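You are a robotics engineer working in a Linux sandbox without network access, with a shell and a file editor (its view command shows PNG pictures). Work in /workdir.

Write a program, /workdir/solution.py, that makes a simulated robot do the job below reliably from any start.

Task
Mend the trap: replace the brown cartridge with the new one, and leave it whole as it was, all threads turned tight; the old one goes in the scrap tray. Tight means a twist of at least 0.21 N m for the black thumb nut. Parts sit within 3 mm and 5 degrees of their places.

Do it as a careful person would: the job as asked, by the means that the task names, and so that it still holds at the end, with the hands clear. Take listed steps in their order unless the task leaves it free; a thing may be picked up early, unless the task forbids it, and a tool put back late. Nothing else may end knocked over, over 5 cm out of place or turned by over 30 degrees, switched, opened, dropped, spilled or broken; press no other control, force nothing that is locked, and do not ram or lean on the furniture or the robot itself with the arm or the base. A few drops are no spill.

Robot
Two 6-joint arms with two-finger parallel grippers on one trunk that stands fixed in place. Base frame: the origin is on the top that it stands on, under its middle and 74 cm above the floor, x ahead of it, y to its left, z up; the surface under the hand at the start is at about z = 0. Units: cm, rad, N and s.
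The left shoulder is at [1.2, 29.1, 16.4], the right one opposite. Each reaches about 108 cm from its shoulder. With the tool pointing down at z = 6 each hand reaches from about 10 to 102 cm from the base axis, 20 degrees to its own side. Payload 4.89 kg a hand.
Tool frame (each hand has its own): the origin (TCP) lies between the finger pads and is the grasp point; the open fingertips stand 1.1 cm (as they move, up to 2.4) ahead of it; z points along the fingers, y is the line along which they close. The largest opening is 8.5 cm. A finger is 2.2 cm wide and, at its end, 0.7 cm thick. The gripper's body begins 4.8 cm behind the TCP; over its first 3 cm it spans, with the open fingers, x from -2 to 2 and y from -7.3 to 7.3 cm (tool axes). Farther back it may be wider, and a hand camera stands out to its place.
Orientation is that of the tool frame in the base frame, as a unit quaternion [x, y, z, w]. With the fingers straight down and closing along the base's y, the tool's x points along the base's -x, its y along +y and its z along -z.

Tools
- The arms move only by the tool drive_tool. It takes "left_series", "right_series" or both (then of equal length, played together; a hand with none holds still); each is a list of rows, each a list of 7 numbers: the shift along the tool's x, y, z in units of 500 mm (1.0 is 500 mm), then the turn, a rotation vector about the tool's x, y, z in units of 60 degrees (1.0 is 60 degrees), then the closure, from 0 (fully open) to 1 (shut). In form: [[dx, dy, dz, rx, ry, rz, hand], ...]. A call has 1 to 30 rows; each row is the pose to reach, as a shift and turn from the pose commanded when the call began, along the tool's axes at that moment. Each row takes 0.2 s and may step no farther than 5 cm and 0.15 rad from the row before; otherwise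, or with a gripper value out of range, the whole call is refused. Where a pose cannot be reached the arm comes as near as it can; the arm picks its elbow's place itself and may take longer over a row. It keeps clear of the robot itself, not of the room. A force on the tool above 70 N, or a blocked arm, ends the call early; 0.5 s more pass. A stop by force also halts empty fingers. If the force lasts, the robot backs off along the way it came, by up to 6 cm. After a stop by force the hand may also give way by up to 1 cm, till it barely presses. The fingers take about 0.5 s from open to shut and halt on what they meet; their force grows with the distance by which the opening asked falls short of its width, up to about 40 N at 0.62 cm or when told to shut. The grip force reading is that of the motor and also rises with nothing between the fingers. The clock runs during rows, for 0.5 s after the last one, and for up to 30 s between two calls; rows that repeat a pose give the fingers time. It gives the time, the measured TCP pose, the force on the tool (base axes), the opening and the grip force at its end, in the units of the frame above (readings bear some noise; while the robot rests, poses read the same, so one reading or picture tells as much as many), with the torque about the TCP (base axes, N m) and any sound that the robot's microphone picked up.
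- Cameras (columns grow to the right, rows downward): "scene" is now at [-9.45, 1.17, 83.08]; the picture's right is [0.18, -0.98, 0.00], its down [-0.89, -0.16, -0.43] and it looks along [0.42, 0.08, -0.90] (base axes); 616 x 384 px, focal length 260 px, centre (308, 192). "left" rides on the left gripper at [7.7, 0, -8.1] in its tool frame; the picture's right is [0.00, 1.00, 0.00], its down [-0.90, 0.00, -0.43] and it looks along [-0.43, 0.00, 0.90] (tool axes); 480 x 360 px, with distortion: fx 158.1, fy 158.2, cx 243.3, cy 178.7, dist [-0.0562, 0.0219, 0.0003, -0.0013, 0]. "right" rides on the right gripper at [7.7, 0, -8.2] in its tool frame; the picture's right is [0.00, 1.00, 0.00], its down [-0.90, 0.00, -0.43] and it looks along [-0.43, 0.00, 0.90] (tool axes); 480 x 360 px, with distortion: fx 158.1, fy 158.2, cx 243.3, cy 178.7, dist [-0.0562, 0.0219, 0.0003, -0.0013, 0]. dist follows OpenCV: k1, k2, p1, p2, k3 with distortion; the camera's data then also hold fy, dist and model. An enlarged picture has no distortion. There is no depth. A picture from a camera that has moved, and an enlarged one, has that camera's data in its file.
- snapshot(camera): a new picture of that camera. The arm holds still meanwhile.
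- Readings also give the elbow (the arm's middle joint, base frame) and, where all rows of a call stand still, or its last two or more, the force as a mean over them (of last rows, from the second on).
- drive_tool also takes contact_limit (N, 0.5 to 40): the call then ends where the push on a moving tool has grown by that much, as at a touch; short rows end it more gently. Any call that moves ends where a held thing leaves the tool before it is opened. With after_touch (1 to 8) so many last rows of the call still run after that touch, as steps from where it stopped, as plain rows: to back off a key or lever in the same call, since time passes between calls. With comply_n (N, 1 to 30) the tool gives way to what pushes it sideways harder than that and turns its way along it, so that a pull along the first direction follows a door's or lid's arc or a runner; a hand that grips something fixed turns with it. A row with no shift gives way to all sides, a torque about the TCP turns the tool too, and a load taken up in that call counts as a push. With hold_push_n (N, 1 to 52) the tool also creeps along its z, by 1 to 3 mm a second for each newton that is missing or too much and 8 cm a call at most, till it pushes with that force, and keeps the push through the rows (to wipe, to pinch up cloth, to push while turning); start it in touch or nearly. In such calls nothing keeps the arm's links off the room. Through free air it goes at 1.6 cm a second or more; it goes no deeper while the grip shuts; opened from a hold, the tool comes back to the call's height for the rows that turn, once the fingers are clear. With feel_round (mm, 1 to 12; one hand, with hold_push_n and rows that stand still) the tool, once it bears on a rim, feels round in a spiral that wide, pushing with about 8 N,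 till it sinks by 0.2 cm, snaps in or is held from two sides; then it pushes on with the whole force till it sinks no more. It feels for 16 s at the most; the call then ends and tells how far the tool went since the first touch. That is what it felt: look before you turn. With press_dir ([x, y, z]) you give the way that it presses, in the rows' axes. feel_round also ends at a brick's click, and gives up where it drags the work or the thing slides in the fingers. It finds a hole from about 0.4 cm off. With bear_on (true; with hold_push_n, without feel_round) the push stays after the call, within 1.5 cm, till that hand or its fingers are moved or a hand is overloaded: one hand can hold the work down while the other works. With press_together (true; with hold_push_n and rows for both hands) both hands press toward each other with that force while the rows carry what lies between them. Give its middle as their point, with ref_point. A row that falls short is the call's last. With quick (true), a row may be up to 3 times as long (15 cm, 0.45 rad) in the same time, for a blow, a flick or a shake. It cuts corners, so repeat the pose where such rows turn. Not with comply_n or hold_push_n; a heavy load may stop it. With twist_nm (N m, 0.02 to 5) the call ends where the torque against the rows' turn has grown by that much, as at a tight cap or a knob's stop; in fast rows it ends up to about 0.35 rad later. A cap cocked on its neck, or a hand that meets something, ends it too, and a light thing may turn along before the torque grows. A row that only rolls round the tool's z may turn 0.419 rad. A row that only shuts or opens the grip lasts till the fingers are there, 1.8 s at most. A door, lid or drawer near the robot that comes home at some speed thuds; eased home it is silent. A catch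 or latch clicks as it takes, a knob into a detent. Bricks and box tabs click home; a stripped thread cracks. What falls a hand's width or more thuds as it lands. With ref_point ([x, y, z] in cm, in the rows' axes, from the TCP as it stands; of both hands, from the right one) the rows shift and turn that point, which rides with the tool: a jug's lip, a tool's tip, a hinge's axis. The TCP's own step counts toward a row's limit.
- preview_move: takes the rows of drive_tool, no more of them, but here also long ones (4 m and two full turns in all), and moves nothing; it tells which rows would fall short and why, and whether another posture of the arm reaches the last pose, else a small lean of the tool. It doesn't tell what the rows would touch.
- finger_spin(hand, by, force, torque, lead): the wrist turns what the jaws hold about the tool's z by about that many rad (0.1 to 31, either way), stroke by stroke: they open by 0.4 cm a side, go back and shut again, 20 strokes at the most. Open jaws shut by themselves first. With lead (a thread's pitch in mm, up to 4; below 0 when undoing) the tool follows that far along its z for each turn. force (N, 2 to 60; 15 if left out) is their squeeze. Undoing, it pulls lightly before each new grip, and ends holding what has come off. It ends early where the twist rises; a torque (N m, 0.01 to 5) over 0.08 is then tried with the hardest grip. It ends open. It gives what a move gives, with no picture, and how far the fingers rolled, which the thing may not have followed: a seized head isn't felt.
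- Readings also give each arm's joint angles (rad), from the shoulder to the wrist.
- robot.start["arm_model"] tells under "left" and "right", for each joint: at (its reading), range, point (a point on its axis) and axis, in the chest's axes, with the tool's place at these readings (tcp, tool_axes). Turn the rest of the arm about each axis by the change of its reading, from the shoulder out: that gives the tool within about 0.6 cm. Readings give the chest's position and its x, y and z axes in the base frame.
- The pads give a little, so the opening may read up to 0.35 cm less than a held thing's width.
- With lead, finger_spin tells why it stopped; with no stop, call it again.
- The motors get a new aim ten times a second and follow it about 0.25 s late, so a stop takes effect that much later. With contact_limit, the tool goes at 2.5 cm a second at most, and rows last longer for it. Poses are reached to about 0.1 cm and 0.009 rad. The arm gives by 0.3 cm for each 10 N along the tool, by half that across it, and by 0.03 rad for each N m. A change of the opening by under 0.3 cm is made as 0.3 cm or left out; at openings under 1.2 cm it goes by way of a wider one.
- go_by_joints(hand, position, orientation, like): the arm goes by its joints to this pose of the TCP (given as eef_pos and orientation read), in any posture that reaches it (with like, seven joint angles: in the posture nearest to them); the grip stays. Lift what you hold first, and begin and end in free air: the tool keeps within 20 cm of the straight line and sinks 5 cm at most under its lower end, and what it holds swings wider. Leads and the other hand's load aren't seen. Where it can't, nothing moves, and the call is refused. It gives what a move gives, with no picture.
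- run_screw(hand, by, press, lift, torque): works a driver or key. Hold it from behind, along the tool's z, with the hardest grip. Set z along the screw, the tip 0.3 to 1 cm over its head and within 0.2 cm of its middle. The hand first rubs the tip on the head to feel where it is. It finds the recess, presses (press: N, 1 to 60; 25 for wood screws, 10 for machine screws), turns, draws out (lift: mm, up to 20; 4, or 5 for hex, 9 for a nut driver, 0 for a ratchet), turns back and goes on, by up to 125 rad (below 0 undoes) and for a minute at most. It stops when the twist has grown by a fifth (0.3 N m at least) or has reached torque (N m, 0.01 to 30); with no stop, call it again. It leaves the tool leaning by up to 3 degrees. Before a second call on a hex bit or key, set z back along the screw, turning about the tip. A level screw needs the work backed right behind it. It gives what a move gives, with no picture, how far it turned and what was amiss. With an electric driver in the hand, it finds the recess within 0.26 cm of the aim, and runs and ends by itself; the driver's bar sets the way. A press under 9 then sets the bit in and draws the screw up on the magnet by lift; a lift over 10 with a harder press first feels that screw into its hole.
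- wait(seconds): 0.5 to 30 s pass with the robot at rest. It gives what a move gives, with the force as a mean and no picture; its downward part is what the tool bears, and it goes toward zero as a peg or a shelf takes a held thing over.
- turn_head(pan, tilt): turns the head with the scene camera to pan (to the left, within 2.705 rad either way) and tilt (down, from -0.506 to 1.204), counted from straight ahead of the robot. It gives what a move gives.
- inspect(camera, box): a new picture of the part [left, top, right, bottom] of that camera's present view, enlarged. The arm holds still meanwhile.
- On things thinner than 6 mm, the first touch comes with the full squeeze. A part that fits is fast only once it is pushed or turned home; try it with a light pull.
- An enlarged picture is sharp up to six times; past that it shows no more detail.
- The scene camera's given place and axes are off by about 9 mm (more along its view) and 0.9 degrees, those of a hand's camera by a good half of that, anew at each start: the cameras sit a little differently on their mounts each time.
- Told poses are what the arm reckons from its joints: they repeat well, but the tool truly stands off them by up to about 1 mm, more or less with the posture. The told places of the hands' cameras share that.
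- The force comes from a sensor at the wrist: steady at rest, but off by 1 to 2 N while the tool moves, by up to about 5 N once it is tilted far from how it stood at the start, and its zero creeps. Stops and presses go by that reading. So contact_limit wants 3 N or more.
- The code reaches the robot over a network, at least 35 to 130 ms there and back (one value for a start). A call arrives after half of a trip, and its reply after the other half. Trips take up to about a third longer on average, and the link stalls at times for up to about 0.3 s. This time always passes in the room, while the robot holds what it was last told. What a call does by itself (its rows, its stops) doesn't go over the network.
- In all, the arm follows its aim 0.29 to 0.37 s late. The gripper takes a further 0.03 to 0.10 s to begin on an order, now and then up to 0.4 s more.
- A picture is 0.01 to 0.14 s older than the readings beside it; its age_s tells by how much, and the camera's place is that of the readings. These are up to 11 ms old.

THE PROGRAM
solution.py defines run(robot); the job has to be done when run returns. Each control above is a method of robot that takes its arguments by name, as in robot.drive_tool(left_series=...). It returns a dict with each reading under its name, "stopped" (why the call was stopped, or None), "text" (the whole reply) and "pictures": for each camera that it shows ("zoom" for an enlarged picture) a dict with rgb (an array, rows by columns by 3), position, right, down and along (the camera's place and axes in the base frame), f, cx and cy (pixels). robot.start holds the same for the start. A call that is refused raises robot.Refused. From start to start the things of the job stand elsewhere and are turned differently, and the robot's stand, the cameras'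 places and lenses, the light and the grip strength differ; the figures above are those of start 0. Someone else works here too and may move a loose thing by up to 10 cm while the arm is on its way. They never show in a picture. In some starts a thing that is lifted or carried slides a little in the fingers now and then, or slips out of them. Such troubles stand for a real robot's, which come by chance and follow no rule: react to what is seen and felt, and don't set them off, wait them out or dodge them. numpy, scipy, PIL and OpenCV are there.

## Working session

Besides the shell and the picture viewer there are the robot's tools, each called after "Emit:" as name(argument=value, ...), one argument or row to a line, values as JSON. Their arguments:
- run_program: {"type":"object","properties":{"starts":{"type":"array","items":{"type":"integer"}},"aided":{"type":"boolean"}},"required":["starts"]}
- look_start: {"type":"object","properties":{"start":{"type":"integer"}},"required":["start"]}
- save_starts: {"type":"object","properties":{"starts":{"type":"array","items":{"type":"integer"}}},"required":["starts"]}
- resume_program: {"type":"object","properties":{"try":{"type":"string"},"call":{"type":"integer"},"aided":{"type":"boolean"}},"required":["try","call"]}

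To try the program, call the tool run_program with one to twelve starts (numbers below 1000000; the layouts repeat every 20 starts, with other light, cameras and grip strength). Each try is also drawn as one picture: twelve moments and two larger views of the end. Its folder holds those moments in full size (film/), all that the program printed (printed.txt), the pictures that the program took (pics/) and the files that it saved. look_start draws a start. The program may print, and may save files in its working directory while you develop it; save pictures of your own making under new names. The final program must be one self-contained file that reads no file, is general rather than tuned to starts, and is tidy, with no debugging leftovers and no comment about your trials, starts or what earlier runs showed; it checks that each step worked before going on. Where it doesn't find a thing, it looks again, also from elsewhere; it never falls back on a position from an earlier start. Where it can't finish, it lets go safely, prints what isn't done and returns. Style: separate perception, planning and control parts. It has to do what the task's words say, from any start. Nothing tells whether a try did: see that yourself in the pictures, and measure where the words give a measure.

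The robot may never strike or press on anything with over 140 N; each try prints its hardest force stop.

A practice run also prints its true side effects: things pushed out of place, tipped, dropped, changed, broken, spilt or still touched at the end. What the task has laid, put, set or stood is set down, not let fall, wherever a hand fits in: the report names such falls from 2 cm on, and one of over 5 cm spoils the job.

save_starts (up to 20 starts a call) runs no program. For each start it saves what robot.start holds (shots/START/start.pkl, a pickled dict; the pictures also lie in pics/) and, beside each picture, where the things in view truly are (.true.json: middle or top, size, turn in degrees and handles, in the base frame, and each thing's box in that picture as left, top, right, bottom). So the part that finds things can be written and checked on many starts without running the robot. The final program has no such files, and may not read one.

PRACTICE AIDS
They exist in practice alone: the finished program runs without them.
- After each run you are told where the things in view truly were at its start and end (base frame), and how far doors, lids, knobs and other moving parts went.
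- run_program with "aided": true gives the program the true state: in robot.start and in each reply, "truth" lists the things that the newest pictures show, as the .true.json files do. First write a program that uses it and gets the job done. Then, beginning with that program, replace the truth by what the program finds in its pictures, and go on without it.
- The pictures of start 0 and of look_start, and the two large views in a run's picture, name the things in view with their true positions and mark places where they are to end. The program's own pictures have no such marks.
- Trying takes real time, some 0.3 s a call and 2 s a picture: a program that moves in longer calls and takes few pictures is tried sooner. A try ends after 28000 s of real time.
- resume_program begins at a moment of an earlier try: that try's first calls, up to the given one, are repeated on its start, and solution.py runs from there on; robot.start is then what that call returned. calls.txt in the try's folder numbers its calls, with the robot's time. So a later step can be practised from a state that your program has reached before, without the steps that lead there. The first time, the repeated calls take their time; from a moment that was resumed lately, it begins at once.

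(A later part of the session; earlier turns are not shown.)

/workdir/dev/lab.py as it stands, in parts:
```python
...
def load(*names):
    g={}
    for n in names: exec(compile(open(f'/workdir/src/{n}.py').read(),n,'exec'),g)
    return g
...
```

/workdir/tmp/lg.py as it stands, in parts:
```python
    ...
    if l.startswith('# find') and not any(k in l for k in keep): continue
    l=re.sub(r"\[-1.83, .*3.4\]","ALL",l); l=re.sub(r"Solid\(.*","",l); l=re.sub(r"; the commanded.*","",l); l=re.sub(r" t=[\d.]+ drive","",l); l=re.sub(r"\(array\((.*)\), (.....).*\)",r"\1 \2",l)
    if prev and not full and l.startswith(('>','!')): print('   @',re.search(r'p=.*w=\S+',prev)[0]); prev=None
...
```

```bash
cd /workdir; grep -n "fasten\|> check" runs/023_start59/log.txt; awk '/> fasten/{f=1} f' runs/023_start59/log.txt | grep -v "^#" | awk '/height_at/{c++} c>=2' | awk '/> check/{exit} 1' | grep -E "twist_nm|turn_nut|drive 6" | sed -e 's/ t=[0-9.]* drive//' -e 's/; the commanded.*//' -e 's/stopped in row/STOP/' -e 's/(right hand).*//' | cut -c1-150
```

```text
445:> fasten
674:> check
> turn_nut thumb nut -0.3
  446 10 {'twist_nm': 0.378} p=[28.48, -9.43, 14.13] j7=1.21 w=2.91 F=[-1.6, 3.8, 1.9] Tz=0.08 
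> turn_nut thumb nut -0.3
  454 10 {'twist_nm': 0.378} p=[28.43, -0.62, 14.12] j7=0.51 w=2.91 F=[-0.2, -0.4, 3.7] Tz=0.0 
> turn_nut thumb nut -0.17
  462 6 {'twist_nm': 0.378} p=[28.48, -9.44, 14.1] j7=1.38 w=2.91 F=[-1.2, -0.4, 2.8] Tz=0.17 
> turn_nut thumb nut -0.17
  470 6 {'twist_nm': 0.378} p=[28.4, -0.6, 14.11] j7=0.68 w=2.88 F=[0.1, 0.9, 0.4] Tz=0.07 
> turn_nut thumb nut -0.17
  478 6 {'twist_nm': 0.378} p=[28.49, -9.43, 14.11] j7=1.42 w=2.91 F=[-2.1, -1.6, 6.8] Tz=-0.08 ['STOP 3 
> turn_nut thumb nut -0.17
  487 6 {'twist_nm': 0.378} p=[28.52, -0.62, 14.13] j7=0.85 w=2.91 F=[-1.2, 0.1, 0.8] Tz=0.07 
> turn_nut thumb nut -0.17
  488 6 {'twist_nm': 0.378} p=[28.51, -0.63, 14.12] j7=1.02 w=2.91 F=[-0.2, -0.5, 1.4] Tz=0.11 
> turn_nut thumb nut -0.17
  489 6 {'twist_nm': 0.378} p=[28.51, -0.63, 14.11] j7=1.19 w=2.91 F=[-2.4, -2.4, 3.7] Tz=0.18 
> turn_nut thumb nut -0.17
  490 6 {'twist_nm': 0.378} p=[28.51, -0.64, 14.1] j7=1.36 w=2.91 F=[1.4, 2.0, 0.4] Tz=0.26 
> turn_nut thumb nut -0.17
  491 6 {'twist_nm': 0.378} p=[28.51, -0.64, 14.09] j7=1.52 w=2.91 F=[-1.4, -1.1, 3.1] Tz=0.29 
> turn_nut thumb nut -0.17
  492 6 {'twist_nm': 0.378} p=[28.51, -0.65, 14.08] j7=1.58 w=2.91 F=[-1.2, 0.0, 0.5] Tz=-0.31 ['STOP 3 
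> turn_nut thumb nut -0.17
  500 6 {'twist_nm': 0.378} p=[28.46, -9.4, 14.09] j7=1.42 w=2.91 F=[-0.4, 0.3, 0.3] Tz=-0.35 ['STOP 3 
> turn_nut thumb nut -0.17
  508 6 {'twist_nm': 0.378} p=[28.45, -0.59, 14.11] j7=1.58 w=2.91 F=[-0.6, 0.5, 1.0] Tz=-0.34 ['STOP 3 
> turn_nut thumb nut -0.25
  510 6  p=[28.42, -0.56, 14.03] j7=1.80 w=2.94 F=[1.3, 2.0, -3.3] Tz=0.27 
> turn_nut thumb nut -0.25
  518 6  p=[28.45, -9.4, 13.97] j7=1.64 w=3.01 F=[-2.6, -0.6, 1.0] Tz=0.3 
```

```bash
cd /workdir; for s in 55 56 57 58 59 60 61 62 63 64 65 66; do echo "== $s"; python3 - <<EOF
import re,ast
L=open('runs/023_start$s/log.txt').read().split('\n')
i=max(k for k,l in enumerate(L) if l.startswith('> check'))
out=[]
for l in L[i:]:
    if ' inspect ' in l:
        T=ast.literal_eval(l[l.index('['):]); n=sorted([(t[1][1],t[2]) for t in T if t[0]=='nut']); out.append([x[1] for x in n])
    if l.startswith('TORQUES'): out.append(l)
first=None
for l in L:
    if ' inspect ' in l:
        T=ast.literal_eval(l[l.index('['):]); n=sorted([(t[1][1],t[2],t[1][2]) for t in T if t[0]=='nut'])
        if len(n)==2: first=n; break
print(first, out)
EOF
done
```

```text
== 55
[(-9.4, -90.0, 12.4), (-0.6, -90.0, 12.4)] [[-85.0, -95.0], [-85.0, -95.0], [-85.0, -95.0], [-86.0, -95.0], [-86.0, -95.0], [-86.0, -97.0], 'TORQUES [[46, 31, 32], [53, 43, 35]]']
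== 56
[(-9.4, -90.0, 12.4), (-0.6, -90.0, 12.4)] [[-115.0, -78.0], [-115.0, -78.0], [-115.0, -78.0], [-115.0, -78.0], [-115.0, -77.0], [-115.0, -78.0], 'TORQUES [[29, 13, 34], [15, 23, 4]]']
== 57
[(0.6, -90.0, 12.4), (9.4, -90.0, 12.4)] [[-84.0, -89.0], [-84.0, -89.0], [-84.0, -89.0], [-87.0, -89.0], [-87.0, -89.0], [-87.0, -91.0], 'TORQUES [[31, 59, 77], [19, 18, 41]]']
== 58
[(-9.4, -90.0, 12.4), (-0.6, -90.0, 12.4)] [[-79.0, -89.0], [-79.0, -89.0], [-79.0, -89.0], [-87.0, -89.0], [-87.0, -89.0], [-87.0, -96.0], 'TORQUES [[63, 77, 55], [58, 69, 52]]']
== 59
[(-9.4, -90.0, 12.4), (-0.6, -90.0, 12.4)] [[-88.0, -94.0], [-88.0, -94.0], [-88.0, -94.0], [-88.0, -94.0], [-88.0, -94.0], [-88.0, -94.0], 'TORQUES [[22, 8, 14], [35, 25, 16]]']
== 60
[(-9.4, -90.0, 12.4), (-0.6, -90.0, 12.4)] [[-114.0, -66.0], [-114.0, -65.0], [-114.0, -63.0], [-114.0, -62.0], [-114.0, -61.0], [-114.0, -62.0], 'TORQUES [[-9, -19, 48], [10, 24, 21]]']
== 61
[(-9.4, -90.0, 12.4), (-0.6, -90.0, 12.4)] [[-86.0, -92.0], [-86.0, -92.0], [-86.0, -92.0], [-87.0, -92.0], [-87.0, -92.0], [-87.0, -98.0], 'TORQUES [[55, 45, 37], [73, 57, 36]]']
== 62
[(-9.4, -90.0, 12.4), (-0.6, -90.0, 12.4)] [[-84.0, -93.0], [-84.0, -93.0], [-84.0, -93.0], [-84.0, -93.0], [-84.0, -93.0], [-84.0, -96.0], 'TORQUES [[40, 37, 24], [59, 49, 37]]']
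== 63
[(-9.4, -90.0, 12.4), (-0.6, -90.0, 12.4)] [[-77.0, -104.0], [-77.0, -104.0], [-77.0, -104.0], [-80.0, -104.0], [-80.0, -104.0], [-80.0, -104.0], 'TORQUES [[66, 45, 42], [37, 26, 12]]']
== 64
[(-9.4, -90.0, 12.4), (-0.6, -90.0, 12.4)] [[-87.0, -102.0], [-87.0, -102.0], [-87.0, -102.0], [-88.0, -102.0], [-88.0, -102.0], [-88.0, -103.0], 'TORQUES [[63, 56, 39], [67, 54, 39]]']
== 65
[(-9.4, -90.0, 12.4), (-0.6, -90.0, 12.4)] [[-82.0, -91.0], [-82.0, -91.0], [-82.0, -91.0], [-85.0, -91.0], [-85.0, -91.0], [-85.0, -97.0], 'TORQUES [[71, 50, 38], [63, 61, 47]]']
== 66
[(-9.4, -90.0, 12.4), (-0.6, -90.0, 12.4)] [[-81.0, -89.0], [-81.0, -89.0], [-81.0, -89.0], [-88.0, -89.0], [-88.0, -89.0], [-88.0, -95.0], 'TORQUES [[78, 69, 59], [77, 67, 54]]']
```

```bash
cd /workdir; for s in 60 56; do echo == $s; awk '/> level/{f=1} f' runs/023_start$s/log.txt | grep -v "^#" | awk '/> check/{exit} 1' | grep -E "twist_nm|snug|drive 6|height_at" | sed -e 's/ t=[0-9.]* drive//' -e 's/; the commanded.*//' -e 's/stopped in row/STOP/' -e 's/(right hand).*//' -e "s/{'twist_nm': //" -e 's/p=\[[0-9.]*, //' -e 's/F=\[[^]]*\]//' | cut -c1-100 | tail -n 78; done
```

```text
== 60
  348 15 0.16} -9.4, 14.4] j7=2.81 w=2.96  Tz=0.03 
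  353 15 0.16} -9.35, 14.46] j7=2.79 w=3.0  Tz=0.02 
  357 15 0.16} -9.39, 14.33] j7=2.81 w=2.89  Tz=0.05 
  365 15 0.16} -0.61, 14.57] j7=2.79 w=3.0  Tz=0.05 
  369 15 0.16} -0.59, 14.47] j7=2.81 w=2.93  Tz=0.03 
  373 15 0.16} -0.6, 14.36] j7=2.80 w=2.96  Tz=0.04 
> snug thumb nut
  377 30 0.12} -0.62, 14.32] j7=2.06 w=2.96  Tz=0.03 
  382 30 0.12} -0.62, 14.16] j7=1.32 w=2.93  Tz=0.02 
  386 30 0.12} -0.6, 14.14] j7=0.58 w=2.93  Tz=0.02 
  390 30 0.12} -0.58, 14.09] j7=-0.17 w=2.93  Tz=0.03 
  391 30 0.12} -0.61, 14.05] j7=1.72 w=2.93  Tz=-0.02 ['STOP 24 
> snug thumb nut
  401 30 0.12} -9.4, 14.15] j7=2.07 w=2.89  Tz=0.06 
  405 30 0.12} -9.39, 14.1] j7=1.33 w=2.89  Tz=0.03 
  409 30 0.12} -9.4, 14.05] j7=0.58 w=2.89  Tz=0.05 
  413 30 0.12} -9.41, 14.02] j7=-0.15 w=2.89  Tz=0.04 
  414 30 0.12} -9.38, 13.98] j7=2.02 w=2.89  Tz=-0.08 ['STOP 27 
> snug thumb nut
  424 30 0.12} -0.59, 14.08] j7=-0.65 w=2.93  Tz=-0.11 ['STOP 3 
  434 15 0.12} -9.38, 14.09] j7=-0.36 w=2.96  Tz=-0.55 ['STOP 2 
= height_at [28.48, -9.4, 0.0] 13.3 -> 13.25
= height_at [28.47, -0.6, 0.0] 13.3 -> 13.31
  457 10 0.378} -9.41, 14.07] j7=-0.23 w=2.89  Tz=-0.45 ['STOP 6 
  467 10 0.378} -0.65, 14.11] j7=1.78 w=2.93  Tz=0.09 
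  468 6 0.378} -0.65, 14.1] j7=1.94 w=2.93  Tz=0.11 
  469 6 0.378} -0.66, 14.1] j7=2.11 w=2.93  Tz=0.14 
  470 6 0.378} -0.66, 14.09] j7=2.29 w=2.93  Tz=0.12 
  471 6 0.378} -0.66, 14.09] j7=2.45 w=2.93  Tz=0.17 
  472 6 0.378} -0.66, 14.09] j7=2.62 w=2.93  Tz=0.18 
  473 6 0.378} -0.65, 14.08] j7=2.79 w=2.93  Tz=0.13 
  477 6 0.378} -0.57, 14.06] j7=-0.18 w=2.93  Tz=0.21 
  478 6 0.378} -0.57, 14.05] j7=-0.01 w=2.93  Tz=0.22 
  479 6 0.378} -0.58, 14.05] j7=0.16 w=2.93  Tz=0.23 
  480 6 0.378} -0.58, 14.04] j7=0.33 w=2.93  Tz=0.16 
  481 6 0.378} -0.59, 14.03] j7=0.50 w=2.93  Tz=0.15 
  482 6 0.378} -0.6, 14.01] j7=0.67 w=2.93  Tz=0.15 
  483 6 0.378} -0.61, 14.01] j7=0.84 w=2.93  Tz=0.24 
  484 6 0.378} -0.61, 13.97] j7=1.01 w=2.96  Tz=0.16 
  485 6 0.378} -0.64, 13.97] j7=1.18 w=3.0  Tz=0.17 
  486 6 0.378} -0.66, 13.96] j7=1.35 w=2.96  Tz=0.06 
  487 6 0.378} -0.68, 13.97] j7=1.52 w=2.89  Tz=0.25 
  488 6 0.378} -0.69, 13.98] j7=1.60 w=2.93  Tz=-0.12 ['STOP 4 
  493 6  -9.39, 17.65] j7=-0.24 w=4.6  Tz=0.02 
  497 6 0.378} -9.4, 13.99] j7=-0.21 w=2.93  Tz=0.01 ['STOP 3 
  506 6 0.378} -0.68, 14.13] j7=-1.39 w=2.96  Tz=0.2 
  507 6 0.378} -0.66, 14.17] j7=-1.21 w=3.0  Tz=0.05 
  508 6 0.378} -0.65, 14.2] j7=-1.04 w=2.93  Tz=0.11 
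  509 6 0.378} -0.61, 14.22] j7=-0.98 w=2.93  Tz=-0.02 ['STOP 4 
  518 6 0.378} -9.44, 14.05] j7=-0.21 w=2.93  Tz=-0.13 ['STOP 3 
  527 6 0.378} -0.61, 14.13] j7=-0.83 w=2.96  Tz=0.19 
  528 6 0.378} -0.65, 14.14] j7=-0.65 w=3.0  Tz=0.05 
  529 6 0.378} -0.66, 14.14] j7=-0.48 w=2.93  Tz=0.09 
  530 6 0.378} -0.65, 14.15] j7=-0.43 w=2.93  Tz=-0.19 ['STOP 4 
  539 6 0.378} -9.38, 14.11] j7=-0.21 w=2.93  Tz=-0.13 ['STOP 3 
  548 6 0.378} -0.6, 14.07] j7=-0.42 w=2.93  Tz=-0.02 ['STOP 3 
  550 6  -0.63, 13.98] j7=-0.19 w=3.0  Tz=0.25 
  558 6  -9.4, 14.12] j7=0.03 w=3.0  Tz=0.24 
== 56
  342 15 0.16} -9.34, 14.38] j7=2.80 w=2.99  Tz=0.04 
  347 15 0.16} -9.32, 14.46] j7=2.80 w=2.97  Tz=0.04 
  351 15 0.16} -9.34, 14.31] j7=2.81 w=2.93  Tz=0.04 
  360 15 0.16} -0.56, 14.46] j7=2.81 w=2.97  Tz=0.04 
  365 15 0.16} -0.57, 14.48] j7=2.80 w=2.99  Tz=0.05 
  369 15 0.16} -0.58, 14.34] j7=2.79 w=2.97  Tz=0.03 
> snug thumb nut
  373 30 0.12} -0.55, 14.3] j7=2.05 w=2.97  Tz=0.0 
  377 30 0.12} -0.59, 14.28] j7=1.31 w=2.97  Tz=0.03 
  381 30 0.12} -0.58, 14.2] j7=0.57 w=2.97  Tz=0.03 
  385 30 0.12} -0.57, 14.15] j7=-0.17 w=2.97  Tz=0.01 
  386 30 0.12} -0.58, 14.12] j7=1.85 w=2.97  Tz=-0.01 ['STOP 25 
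> snug thumb nut
  396 30 0.12} -9.38, 14.22] j7=2.05 w=2.93  Tz=0.03 
  400 30 0.12} -9.4, 14.14] j7=1.31 w=2.93  Tz=0.03 
  404 30 0.12} -9.39, 14.09] j7=0.57 w=2.93  Tz=0.05 
  408 30 0.12} -9.4, 14.04] j7=-0.17 w=2.93  Tz=0.0 
  409 30 0.12} -9.37, 14.01] j7=1.96 w=2.93  Tz=-0.32 ['STOP 27 
> snug thumb nut
  419 30 0.12} -0.57, 14.18] j7=-0.55 w=2.93  Tz=-0.12 ['STOP 2 
  429 15 0.12} -9.37, 14.13] j7=-0.42 w=2.99  Tz=-0.41 ['STOP 2 
= height_at [28.52, -9.39, 0.0] 13.3 -> 13.28
= height_at [28.49, -0.59, 0.0] 13.3 -> 13.37
  452 10 0.378} -9.29, 14.06] j7=-0.22 w=2.88  Tz=-0.53 ['STOP 8 
  461 10 0.378} -0.55, 14.19] j7=-1.25 w=2.93  Tz=0.11 
  462 6 0.378} -0.55, 14.19] j7=-1.09 w=2.93  Tz=0.11 
  463 6 0.378} -0.55, 14.18] j7=-0.92 w=2.93  Tz=0.12 
  464 6 0.378} -0.56, 14.18] j7=-0.74 w=2.93  Tz=0.09 
  465 6 0.378} -0.56, 14.18] j7=-0.58 w=2.93  Tz=0.15 
  466 6 0.378} -0.56, 14.17] j7=-0.41 w=2.93  Tz=0.15 
  467 6 0.378} -0.57, 14.16] j7=-0.24 w=2.93  Tz=0.14 
  468 6 0.378} -0.56, 14.16] j7=-0.07 w=2.93  Tz=0.21 
  469 6 0.378} -0.57, 14.15] j7=0.10 w=2.93  Tz=0.14 
  470 6 0.378} -0.57, 14.14] j7=0.27 w=2.93  Tz=0.16 
  471 6 0.378} -0.56, 14.13] j7=0.44 w=2.88  Tz=0.23 
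  472 6 0.378} -0.56, 14.12] j7=0.62 w=2.88  Tz=0.1 
  473 6 0.378} -0.56, 14.09] j7=0.79 w=2.88  Tz=0.07 
  474 6 0.378} -0.58, 14.05] j7=0.95 w=2.93  Tz=0.09 
  475 6 0.378} -0.57, 14.02] j7=1.12 w=2.93  Tz=0.25 
  476 6 0.378} -0.57, 14.0] j7=1.29 w=2.97  Tz=0.23 
  477 6 0.378} -0.56, 14.0] j7=1.46 w=2.99  Tz=0.08 
  478 6 0.378} -0.54, 14.0] j7=1.63 w=2.97  Tz=-0.03 
  479 6 0.378} -0.56, 14.02] j7=1.76 w=2.88  Tz=0.05 ['STOP 5 
  484 6  -9.37, 17.68] j7=-0.23 w=4.6  Tz=0.01 
  488 6 0.378} -9.35, 14.01] j7=-0.22 w=2.93  Tz=-0.05 ['STOP 3 
  497 6 0.378} -0.65, 13.99] j7=-1.21 w=2.99  Tz=0.19 
  498 6 0.378} -0.73, 14.02] j7=-1.04 w=2.97  Tz=0.03 
  499 6 0.378} -0.72, 14.04] j7=-0.91 w=2.88  Tz=0.03 ['STOP 5 
  508 6 0.378} -9.36, 14.05] j7=-0.19 w=2.93  Tz=0.09 ['STOP 3 
  517 6 0.378} -0.62, 13.99] j7=-0.74 w=2.99  Tz=0.04 
  518 6 0.378} -0.62, 13.99] j7=-0.57 w=2.93  Tz=0.0 
  519 6 0.378} -0.64, 14.0] j7=-0.41 w=2.93  Tz=0.25 
  520 6 0.378} -0.65, 13.99] j7=-0.23 w=2.97  Tz=0.24 
  521 6 0.378} -0.62, 13.99] j7=-0.06 w=2.99  Tz=0.17 
  522 6 0.378} -0.58, 13.99] j7=0.11 w=2.97  Tz=0.0 
  523 6 0.378} -0.57, 14.01] j7=0.20 w=2.88  Tz=0.0 ['STOP 4 
  532 6 0.378} -9.34, 14.05] j7=-0.20 w=2.93  Tz=0.04 ['STOP 3 
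  541 6 0.378} -0.55, 14.16] j7=0.37 w=2.99  Tz=0.17 
  542 6 0.378} -0.55, 14.16] j7=0.55 w=2.97  Tz=-0.01 
  543 6 0.378} -0.56, 14.16] j7=0.71 w=2.88  Tz=0.08 
  544 6 0.378} -0.57, 14.15] j7=0.75 w=2.93  Tz=-0.05 ['STOP 3 
  553 6 0.378} -9.39, 14.07] j7=-0.18 w=2.93  Tz=0.08 ['STOP 3 
  562 6 0.378} -0.58, 14.01] j7=0.92 w=2.97  Tz=0.14 
  563 6 0.378} -0.61, 13.99] j7=1.09 w=2.97  Tz=0.02 
  564 6 0.378} -0.64, 14.01] j7=1.26 w=2.88  Tz=0.07 
  565 6 0.378} -0.63, 14.01] j7=1.28 w=2.88  Tz=-0.11 ['STOP 3 
  574 6 0.378} -9.36, 14.04] j7=-0.18 w=2.93  Tz=0.08 ['STOP 3 
  583 6 0.378} -0.59, 14.07] j7=1.30 w=2.93  Tz=-0.07 ['STOP 3 
  585 6  -0.6, 13.99] j7=1.53 w=2.97  Tz=0.41 
  593 6  -9.41, 14.15] j7=0.05 w=2.99  Tz=0.29 
```

```bash
cd /workdir; sed -n 1,110p src/a_model.py; grep -n "def stroke_start" -A16 src/d_plan.py
```

```text
"""Mend the trap: swap the brown cartridge for the new one and screw the trap tight again.

The program has five parts: the shapes of the things, perception, planning, control and the job.
Lengths are in cm, angles in rad, forces in N and twists in N m.
"""
from dataclasses import dataclass
from itertools import islice, product

import cv2
import numpy as np
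from scipy import ndimage
from scipy.optimize import least_squares
from scipy.spatial.transform import Rotation

# ======================================================================================
# Shapes
# ======================================================================================

UP = np.array([0.0, 0.0, 1.0])
FULL_OPENING = 8.5
PLAY, LEAST_PLAY = 1.7, 0.7     # how much wider than a part the jaws open, and in a tight spot


def spin(yaw):
    """The rotation matrix of a turn about the vertical."""
    c, s = np.cos(yaw), np.sin(yaw)
    return np.array([[c, -s, 0.0], [s, c, 0.0], [0.0, 0.0, 1.0]])


def turn_about(axis, angle):
    return Rotation.from_rotvec(angle * np.eye(3)[axis]).as_matrix()


def at(point, z):
    """The point moved up or down to the height z."""
    return np.array([point[0], point[1], z], float)


def apart(a, b):
    """The level distance between two points."""
    return float(np.hypot(a[0] - b[0], a[1] - b[1]))


def wrap(angle, period=2 * np.pi):
    return (angle + period / 2) % period - period / 2


@dataclass
class Solid:
    """A box, or a cylinder about its own z, with its place in the base frame."""
    half: np.ndarray
    round: bool
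    centre: np.ndarray
    axes: np.ndarray

    @property
    def upright(self):
        return self.axes[2, 2] > 0.9

    @property
    def lying(self):
        return abs(self.axes[2, 2]) < 0.1

    @property
    def top(self):
        return self.centre[2] + self.extent(UP)

    @property
    def foot(self):
        return self.centre[2] - self.extent(UP)

    @property
    def length_axis(self):
        """The direction of a lying cylinder's axis or of a box's length; a standing cylinder has none."""
        if not self.round:
            return self.axes[:, 0]
        return self.axes[:, 2] if self.lying else None

    def extent(self, direction):
        """How far it reaches from its centre in a direction."""
        x, y, z = np.abs(direction @ self.axes) * self.half
        return (np.hypot(x, y) if self.round else x + y) + z

    def spans(self, points):
        """Which points lie over or under this level box."""
        return (np.abs((points - self.centre) @ self.axes)[..., :2] < self.half[:2]).all(axis=-1)

    def runs_into(self, other):
        """Whether the other solid reaches well into this one."""
        steps = np.linspace(-0.6, 0.6, 7)
        inner = self.to_base(np.stack(np.meshgrid(steps, steps, steps), axis=-1) * self.half)
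        x, y, z = np.abs((inner - other.centre) @ other.axes / other.half).T
        return bool(np.any(np.maximum(np.hypot(x, y) if other.round else np.maximum(x, y), z) < 1))

    def moved(self, shift=(0, 0, 0), yaw=0.0):
        """Shifted, and turned about its own middle."""
        return Solid(self.half, self.round, self.centre + shift, spin(yaw) @ self.axes)

    def placed(self, origin, yaw):
        """Carried along with its frame, which is turned and then put at the origin."""
        return Solid(self.half, self.round, spin(yaw) @ self.centre + origin, spin(yaw) @ self.axes)

    def piece(self, radius, low, high):
        """The cylinder about the same axis between two heights above this one's foot end."""
        middle = self.to_base(((low + high) / 2 - self.half[2]) * UP)
        return Solid(np.array([radius, radius, (high - low) / 2]), True, middle, self.axes)

    def to_base(self, points):
        return points @ self.axes.T + self.centre

118:def stroke_start(now, low, high, former):
119-    """The yaw within a range at which to grip: a whole number of half turns from the former grip
120-    if there is such a yaw, and otherwise the nearest to the present one."""
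121-    options = [] if former is None else former + np.pi * np.arange(-3, 4)
122-    return float(min([yaw for yaw in options if low - 0.05 < yaw < high + 0.05],
123-                     key=lambda yaw: abs(yaw - now), default=np.clip(now, low, high)))
124-
125-
126-def resting_places(bench, supports, place, reach):
127-    """Points round a place on which a part may rest: on bare bench, or on top of a support."""
128-    points = level_grid(reach, 0.3)
129-    points = points[np.linalg.norm(points, axis=1) <= reach] + at(place, 0)
130-    free = np.ones(len(points), bool) if bench is None else bench.gap(points, 0.0) > -1.5
131-    for support in supports:
132-        over = support.spans(points)
133-        points[over, 2], free = support.top, free | over
134-    return points[free]
```

```bash
cd /workdir; ls -lt dev tmp | head -80; ls runs | tr '\n' ' '; grep -n "THREAD\|NUT = \|TRAP_TOP" src/a_model.py
```

```text
tmp:
total 10052
-rw-r--r-- 1 agent agent    3839 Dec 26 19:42 e3.py
-rw-r--r-- 1 agent agent     893 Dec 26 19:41 tq.py
-rw-r--r-- 1 agent agent     613 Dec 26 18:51 gr.py
-rw-r--r-- 1 agent agent    9632 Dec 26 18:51 e2.py
-rw-r--r-- 1 agent agent 2367034 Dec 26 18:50 a.png
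-rw-r--r-- 1 agent agent     545 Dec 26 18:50 vw.py
-rw-r--r-- 1 agent agent    3918 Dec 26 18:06 e1.py
-rw-r--r-- 1 agent agent     717 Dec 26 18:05 park3.py
-rw-r--r-- 1 agent agent     789 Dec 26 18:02 sl.py
-rw-r--r-- 1 agent agent    1116 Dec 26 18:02 lg.py
-rw-r--r-- 1 agent agent    2136 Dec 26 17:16 park.py
-rw-r--r-- 1 agent agent     715 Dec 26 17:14 park2.py
-rw-r--r-- 1 agent agent     390 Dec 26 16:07 o1.txt
-rw-r--r-- 1 agent agent   97344 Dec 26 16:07 a1.png
-rw-r--r-- 1 agent agent     728 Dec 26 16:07 o0.txt
-rw-r--r-- 1 agent agent  144963 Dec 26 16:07 a0.png
-rw-r--r-- 1 agent agent   64533 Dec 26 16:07 b.png
-rw-r--r-- 1 agent agent    1986 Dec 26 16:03 f5.py
-rw-r--r-- 1 agent agent    1077 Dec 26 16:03 f1.py
-rw-r--r-- 1 agent agent     710 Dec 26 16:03 f6.py
-rw-r--r-- 1 agent agent    1511 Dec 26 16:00 fd.py
-rw-r--r-- 1 agent agent     321 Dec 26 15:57 two.sh
-rw-r--r-- 1 agent agent     564 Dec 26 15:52 f4.py
-rw-r--r-- 1 agent agent     719 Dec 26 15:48 f3.py
-rw-r--r-- 1 agent agent     982 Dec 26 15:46 f2.py
drwxr-xr-x 2 agent agent    4096 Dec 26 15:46 src_017
-rw-r--r-- 1 agent agent    1515 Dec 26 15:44 dims.py
-rw-r--r-- 1 agent agent     824 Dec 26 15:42 flats.py
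-rw-r--r-- 1 agent agent     998 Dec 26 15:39 lyv.py
-rw-r--r-- 1 agent agent    1510 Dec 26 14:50 planv.py
drwxr-xr-x 2 agent agent    4096 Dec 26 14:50 src_015
-rw-r--r-- 1 agent agent   67907 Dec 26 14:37 sol_015.py
-rw-r--r-- 1 agent agent    1013 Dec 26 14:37 roomv.py
-rw-r--r-- 1 agent agent     724 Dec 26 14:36 hoodv.py
-rw-r--r-- 1 agent agent    1088 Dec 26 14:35 moves.py
-rw-r--r-- 1 agent agent     466 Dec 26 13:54 t6.py
-rw-r--r-- 1 agent agent    1543 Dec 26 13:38 t5.py
-rw-r--r-- 1 agent agent    1019 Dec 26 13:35 t4.py
-rw-r--r-- 1 agent agent    1250 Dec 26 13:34 t3.py
-rw-r--r-- 1 agent agent    4851 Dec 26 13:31 t2.py
-rw-r--r-- 1 agent agent     885 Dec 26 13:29 t1.py
-rw-r--r-- 1 agent agent     707 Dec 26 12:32 mont.py
-rw-r--r-- 1 agent agent 3684777 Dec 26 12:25 sheet_scene1.png
-rw-r--r-- 1 agent agent 3689906 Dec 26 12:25 sheet_scene0.png
-rw-r--r-- 1 agent agent    1128 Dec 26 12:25 sheet.py

dev:
total 92
-rw-r--r-- 1 agent agent 1230 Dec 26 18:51 slips2.py
-rw-r--r-- 1 agent agent 4909 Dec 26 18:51 spy.py
-rw-r--r-- 1 agent agent  552 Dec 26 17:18 measure.py
-rw-r--r-- 1 agent agent 1205 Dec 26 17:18 slips.py
-rw-r--r-- 1 agent agent 1520 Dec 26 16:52 e12.py
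-rwxr-xr-x 1 agent agent  296 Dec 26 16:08 build.sh
-rw-r--r-- 1 agent agent 2000 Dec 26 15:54 lab.py
-rw-r--r-- 1 agent agent 2053 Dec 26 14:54 topple.py
-rw-r--r-- 1 agent agent  819 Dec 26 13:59 extra.py
-rw-r--r-- 1 agent agent 1116 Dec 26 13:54 e11.py
-rw-r--r-- 1 agent agent  164 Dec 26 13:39 sub.py
-rw-r--r-- 1 agent agent 1893 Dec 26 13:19 e10.py
-rw-r--r-- 1 agent agent 1606 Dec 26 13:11 e9.py
-rw-r--r-- 1 agent agent 2058 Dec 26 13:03 e8.py
-rw-r--r-- 1 agent agent 2121 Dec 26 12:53 e7.py
-rw-r--r-- 1 agent agent 1788 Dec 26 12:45 e6.py
-rw-r--r-- 1 agent agent 1493 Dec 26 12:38 e5.py
-rw-r--r-- 1 agent agent 3560 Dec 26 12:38 base.py
-rw-r--r-- 1 agent agent 1111 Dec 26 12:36 e4.py
-rw-r--r-- 1 agent agent  864 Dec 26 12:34 e3.py
-rw-r--r-- 1 agent agent 1499 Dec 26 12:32 e2.py
-rw-r--r-- 1 agent agent  886 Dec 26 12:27 e1.py
002_start0 003_start0 004_start0 005_start0 006_start0 007_start0 008_start0 009_start0 010_start1 010_start11 010_start12 010_start13 010_start17 010_start19 010_start2 010_start4 010_start5 010_start7 010_start8 010_start9 011_start0 011_start7 012_start0 012_start3 013_start11 013_start2 014_start11 015_start10 015_start11 015_start12 015_start14 015_start15 015_start17 015_start2 015_start3 015_start5 015_start6 015_start8 015_start9 016_start5 017_start0 017_start1 017_start13 017_start14 017_start16 017_start19 017_start2 017_start3 017_start4 017_start5 017_start6 017_start7 018_start20 018_start21 018_start22 018_start23 018_start24 018_start25 019_start26 019_start27 019_start28 019_start29 019_start30 020_start27 020_start32 020_start33 020_start34 020_start35 020_start36 020_start37 020_start38 021_start27 021_start32 021_start34 021_start37 021_start38 021_start39 021_start41 021_start42 022_start43 022_start44 022_start45 022_start46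 022_start47 022_start48 022_start49 022_start50 022_start51 022_start52 022_start53 022_start54 023_start55 023_start56 023_start57 023_start58 023_start59 023_start60 023_start61 023_start62 023_start63 023_start64 023_start65 023_start66 210:NUT = Kind("thumb nut", (1.45, 1.45, 0.9), True, 11.5, 2.55)
217:THREAD_PITCH, THREAD_START = 0.125, 12.2    # a nut's foot is this high where the thread begins
218:TRAP_TOP = NUT.seat + NUT.height
```

```bash
cd /workdir; python3 - <<'EOF'
import json,glob
f=sorted(glob.glob('shots/*/pics/*scene.true.json'))[0]
for t in json.load(open(f)) if isinstance(json.load(open(f)),list) else json.load(open(f)).items(): print(t)
EOF
grep -n "fasten" -B2 -A2 runs/023_start60/log.txt | head; grep -n "inspect" runs/023_start60/log.txt | tail -7 | cut -c1-60; tail -n 45 runs/023_start60/calls.txt | tr '\n' ';'
```

```text
('time_s', 0.0)
('things', [{'name': 'new cartridge', 'centre': [28.0, -20.1, 2.8], 'size': [4.0, 4.0, 5.5], 'yaw': 31.0, 'tilt': 0, 'foot_top_z': [0.0, 5.5], 'box': [380, 198, 397, 215]}, {'name': 'clear trap hood', 'centre': [28.5, -5.0, 6.8], 'size': [5.8, 5.8, 7.0], 'yaw': -90.0, 'tilt': 0, 'foot_top_z': [3.3, 10.3], 'box': [334, 181, 354, 204]}, {'name': 'red clamp bar', 'centre': [28.5, -5.0, 10.9], 'size': [11.6, 2.4, 1.2], 'yaw': -90.0, 'tilt': 0, 'foot_top_z': [10.3, 11.5], 'box': [327, 181, 365, 194]}, {'name': 'black thumb nut', 'centre': [28.5, -0.6, 12.4], 'size': [3.0, 3.0, 1.8], 'yaw': -90.0, 'tilt': 0, 'foot_top_z': [11.5, 13.3], 'box': [327, 176, 338, 187]}, {'name': 'black thumb nut', 'centre': [28.5, -9.4, 12.4], 'size': [3.0, 3.0, 1.8], 'yaw': -90.0, 'tilt': 0, 'foot_top_z': [11.5, 13.3], 'box': [356, 181, 367, 192]}, {'name': 'brown cartridge', 'centre': [28.5, -5.0, 6.1], 'size': [4.0, 4.0, 5.5], 'yaw':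 -90.0, 'tilt': 0, 'foot_top_z': [3.3, 8.8], 'box': [337, 190, 351, 202]}, {'name': 'scrap tray', 'top': [30.5, 19.0, 0.4], 'size': [12.4, 16.4], 'yaw': -90.0}, {'name': 'cream stem knob', 'centre': [43.5, -30.0, 2.8], 'size': [2.9, 4.0, 3.9], 'yaw': 90.0, 'tilt': 0, 'foot_top_z': [0.8, 4.7], 'box': [415, 164, 424, 176]}, {'name': 'cream stem knob', 'centre': [43.5, -36.0, 2.8], 'size': [2.9, 4.0, 3.9], 'yaw': 90.0, 'tilt': 0, 'foot_top_z': [0.8, 4.7], 'box': [432, 167, 442, 179]}, {'name': 'cream stem knob', 'centre': [36.9, -30.0, 2.8], 'size': [2.9, 4.0, 3.9], 'yaw': -90.0, 'tilt': 0, 'foot_top_z': [0.8, 4.7], 'box': [414, 181, 425, 193]}, {'name': 'cream stem knob', 'centre': [36.9, -36.0, 2.8], 'size': [2.9, 4.0, 3.9], 'yaw': -90.0, 'tilt': 0, 'foot_top_z': [0.8, 4.7], 'box': [432, 184, 443, 196]}, {'name': 'leaflet', 'centre': [56.9, 0.9, 13.3], 'size': [42.0, 19.3, 26.5], 'yaw': -80.0, 'tilt': 0, 'foot_top_z': [0.0, 26.5], 'box': [276, 64, 412, 154]}, {'name': 'fittings board', 'centre': [33.5, -33.0, 1.5], 'size': [12.4, 25.0, 2.9], 'yaw': -90.0, 'tilt': 0, 'foot_top_z': [0.0, 2.9], 'box': [406, 167, 445, 240]}, {'name': 'centring ring', 'centre': [32.9, -30.0, 1.8], 'size': [2.6, 2.6, 1.2], 'yaw': -90.0, 'tilt': 0, 'foot_top_z': [1.2, 2.4], 'box': [414, 196, 421, 203]}, {'name': 'centring ring', 'centre': [32.9, -36.0, 1.8], 'size': [2.6, 2.6, 1.2], 'yaw': -90.0, 'tilt': 0, 'foot_top_z': [1.2, 2.4], 'box': [432, 199, 440, 206]}, {'name': 'hose nipple', 'centre': [28.3, -30.0, 2.6], 'size': [2.7, 2.7, 4.0], 'yaw': -90.0, 'tilt': 0, 'foot_top_z': [0.6, 4.6], 'box': [412, 207, 423, 217]}])
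455-  344 t=658.6 drive 2  p=[28.46, -9.43, 14.64] j7=2.79 w=2.93 F=[-0.4, -0.1, 0.0] Tz=0.05 
456-= pull [0.0, 0.0, 0.3] -> 7.3
457:> fasten
458-> start_nut thumb nut
459-> start_nut thumb nut
433:  324 inspect right [('new', [28.5, -5.0, 6.1], 169.0, 0
741:  562 inspect right [('new', [28.5, -5.0, 6.1], 169.0, 0
745:  567 inspect right [('new', [28.5, -5.0, 6.1], 169.0, 0
755:  576 inspect right [('new', [28.5, -5.0, 6.1], 169.0, 0
762:  583 inspect right [('new', [28.5, -5.0, 6.1], 169.0, 0
772:  593 inspect right [('new', [28.5, -5.0, 6.1], 169.0, 0
779:  600 inspect right [('new', [28.5, -5.0, 6.1], 169.0, 0
558 1124.9 s drive_tool;559 1126.9 s drive_tool;560 1128.5 s drive_tool;561 1130.5 s drive_tool;562 1130.5 s inspect;563 1130.7 s preview_move;564 1132.0 s drive_tool;565 1134.4 s drive_tool;566 1136.2 s drive_tool;567 1136.3 s inspect;568 1137.8 s drive_tool;569 1139.2 s drive_tool;570 1141.8 s drive_tool;571 1143.4 s drive_tool;572 1145.3 s drive_tool;573 1147.7 s drive_tool;574 1148.9 s drive_tool;575 1150.7 s drive_tool;576 1150.8 s inspect;577 1152.0 s drive_tool;578 1153.4 s drive_tool;579 1154.6 s drive_tool;580 1156.0 s drive_tool;581 1157.1 s drive_tool;582 1158.5 s drive_tool;583 1158.6 s inspect;584 1160.6 s drive_tool;585 1162.0 s drive_tool;586 1163.4 s drive_tool;587 1165.0 s drive_tool;588 1166.4 s drive_tool;589 1168.8 s drive_tool;590 1169.9 s drive_tool;591 1171.1 s drive_tool;592 1172.7 s drive_tool;593 1172.8 s inspect;594 1174.0 s drive_tool;595 1175.4 s drive_tool;596 1176.6 s drive_tool;597 1177.9 s drive_tool;598 1179.1 s drive_tool;599 1181.4 s drive_tool;600 1181.5 s inspect;601 1184.1 s drive_tool;602 1186.9 s drive_tool;
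```

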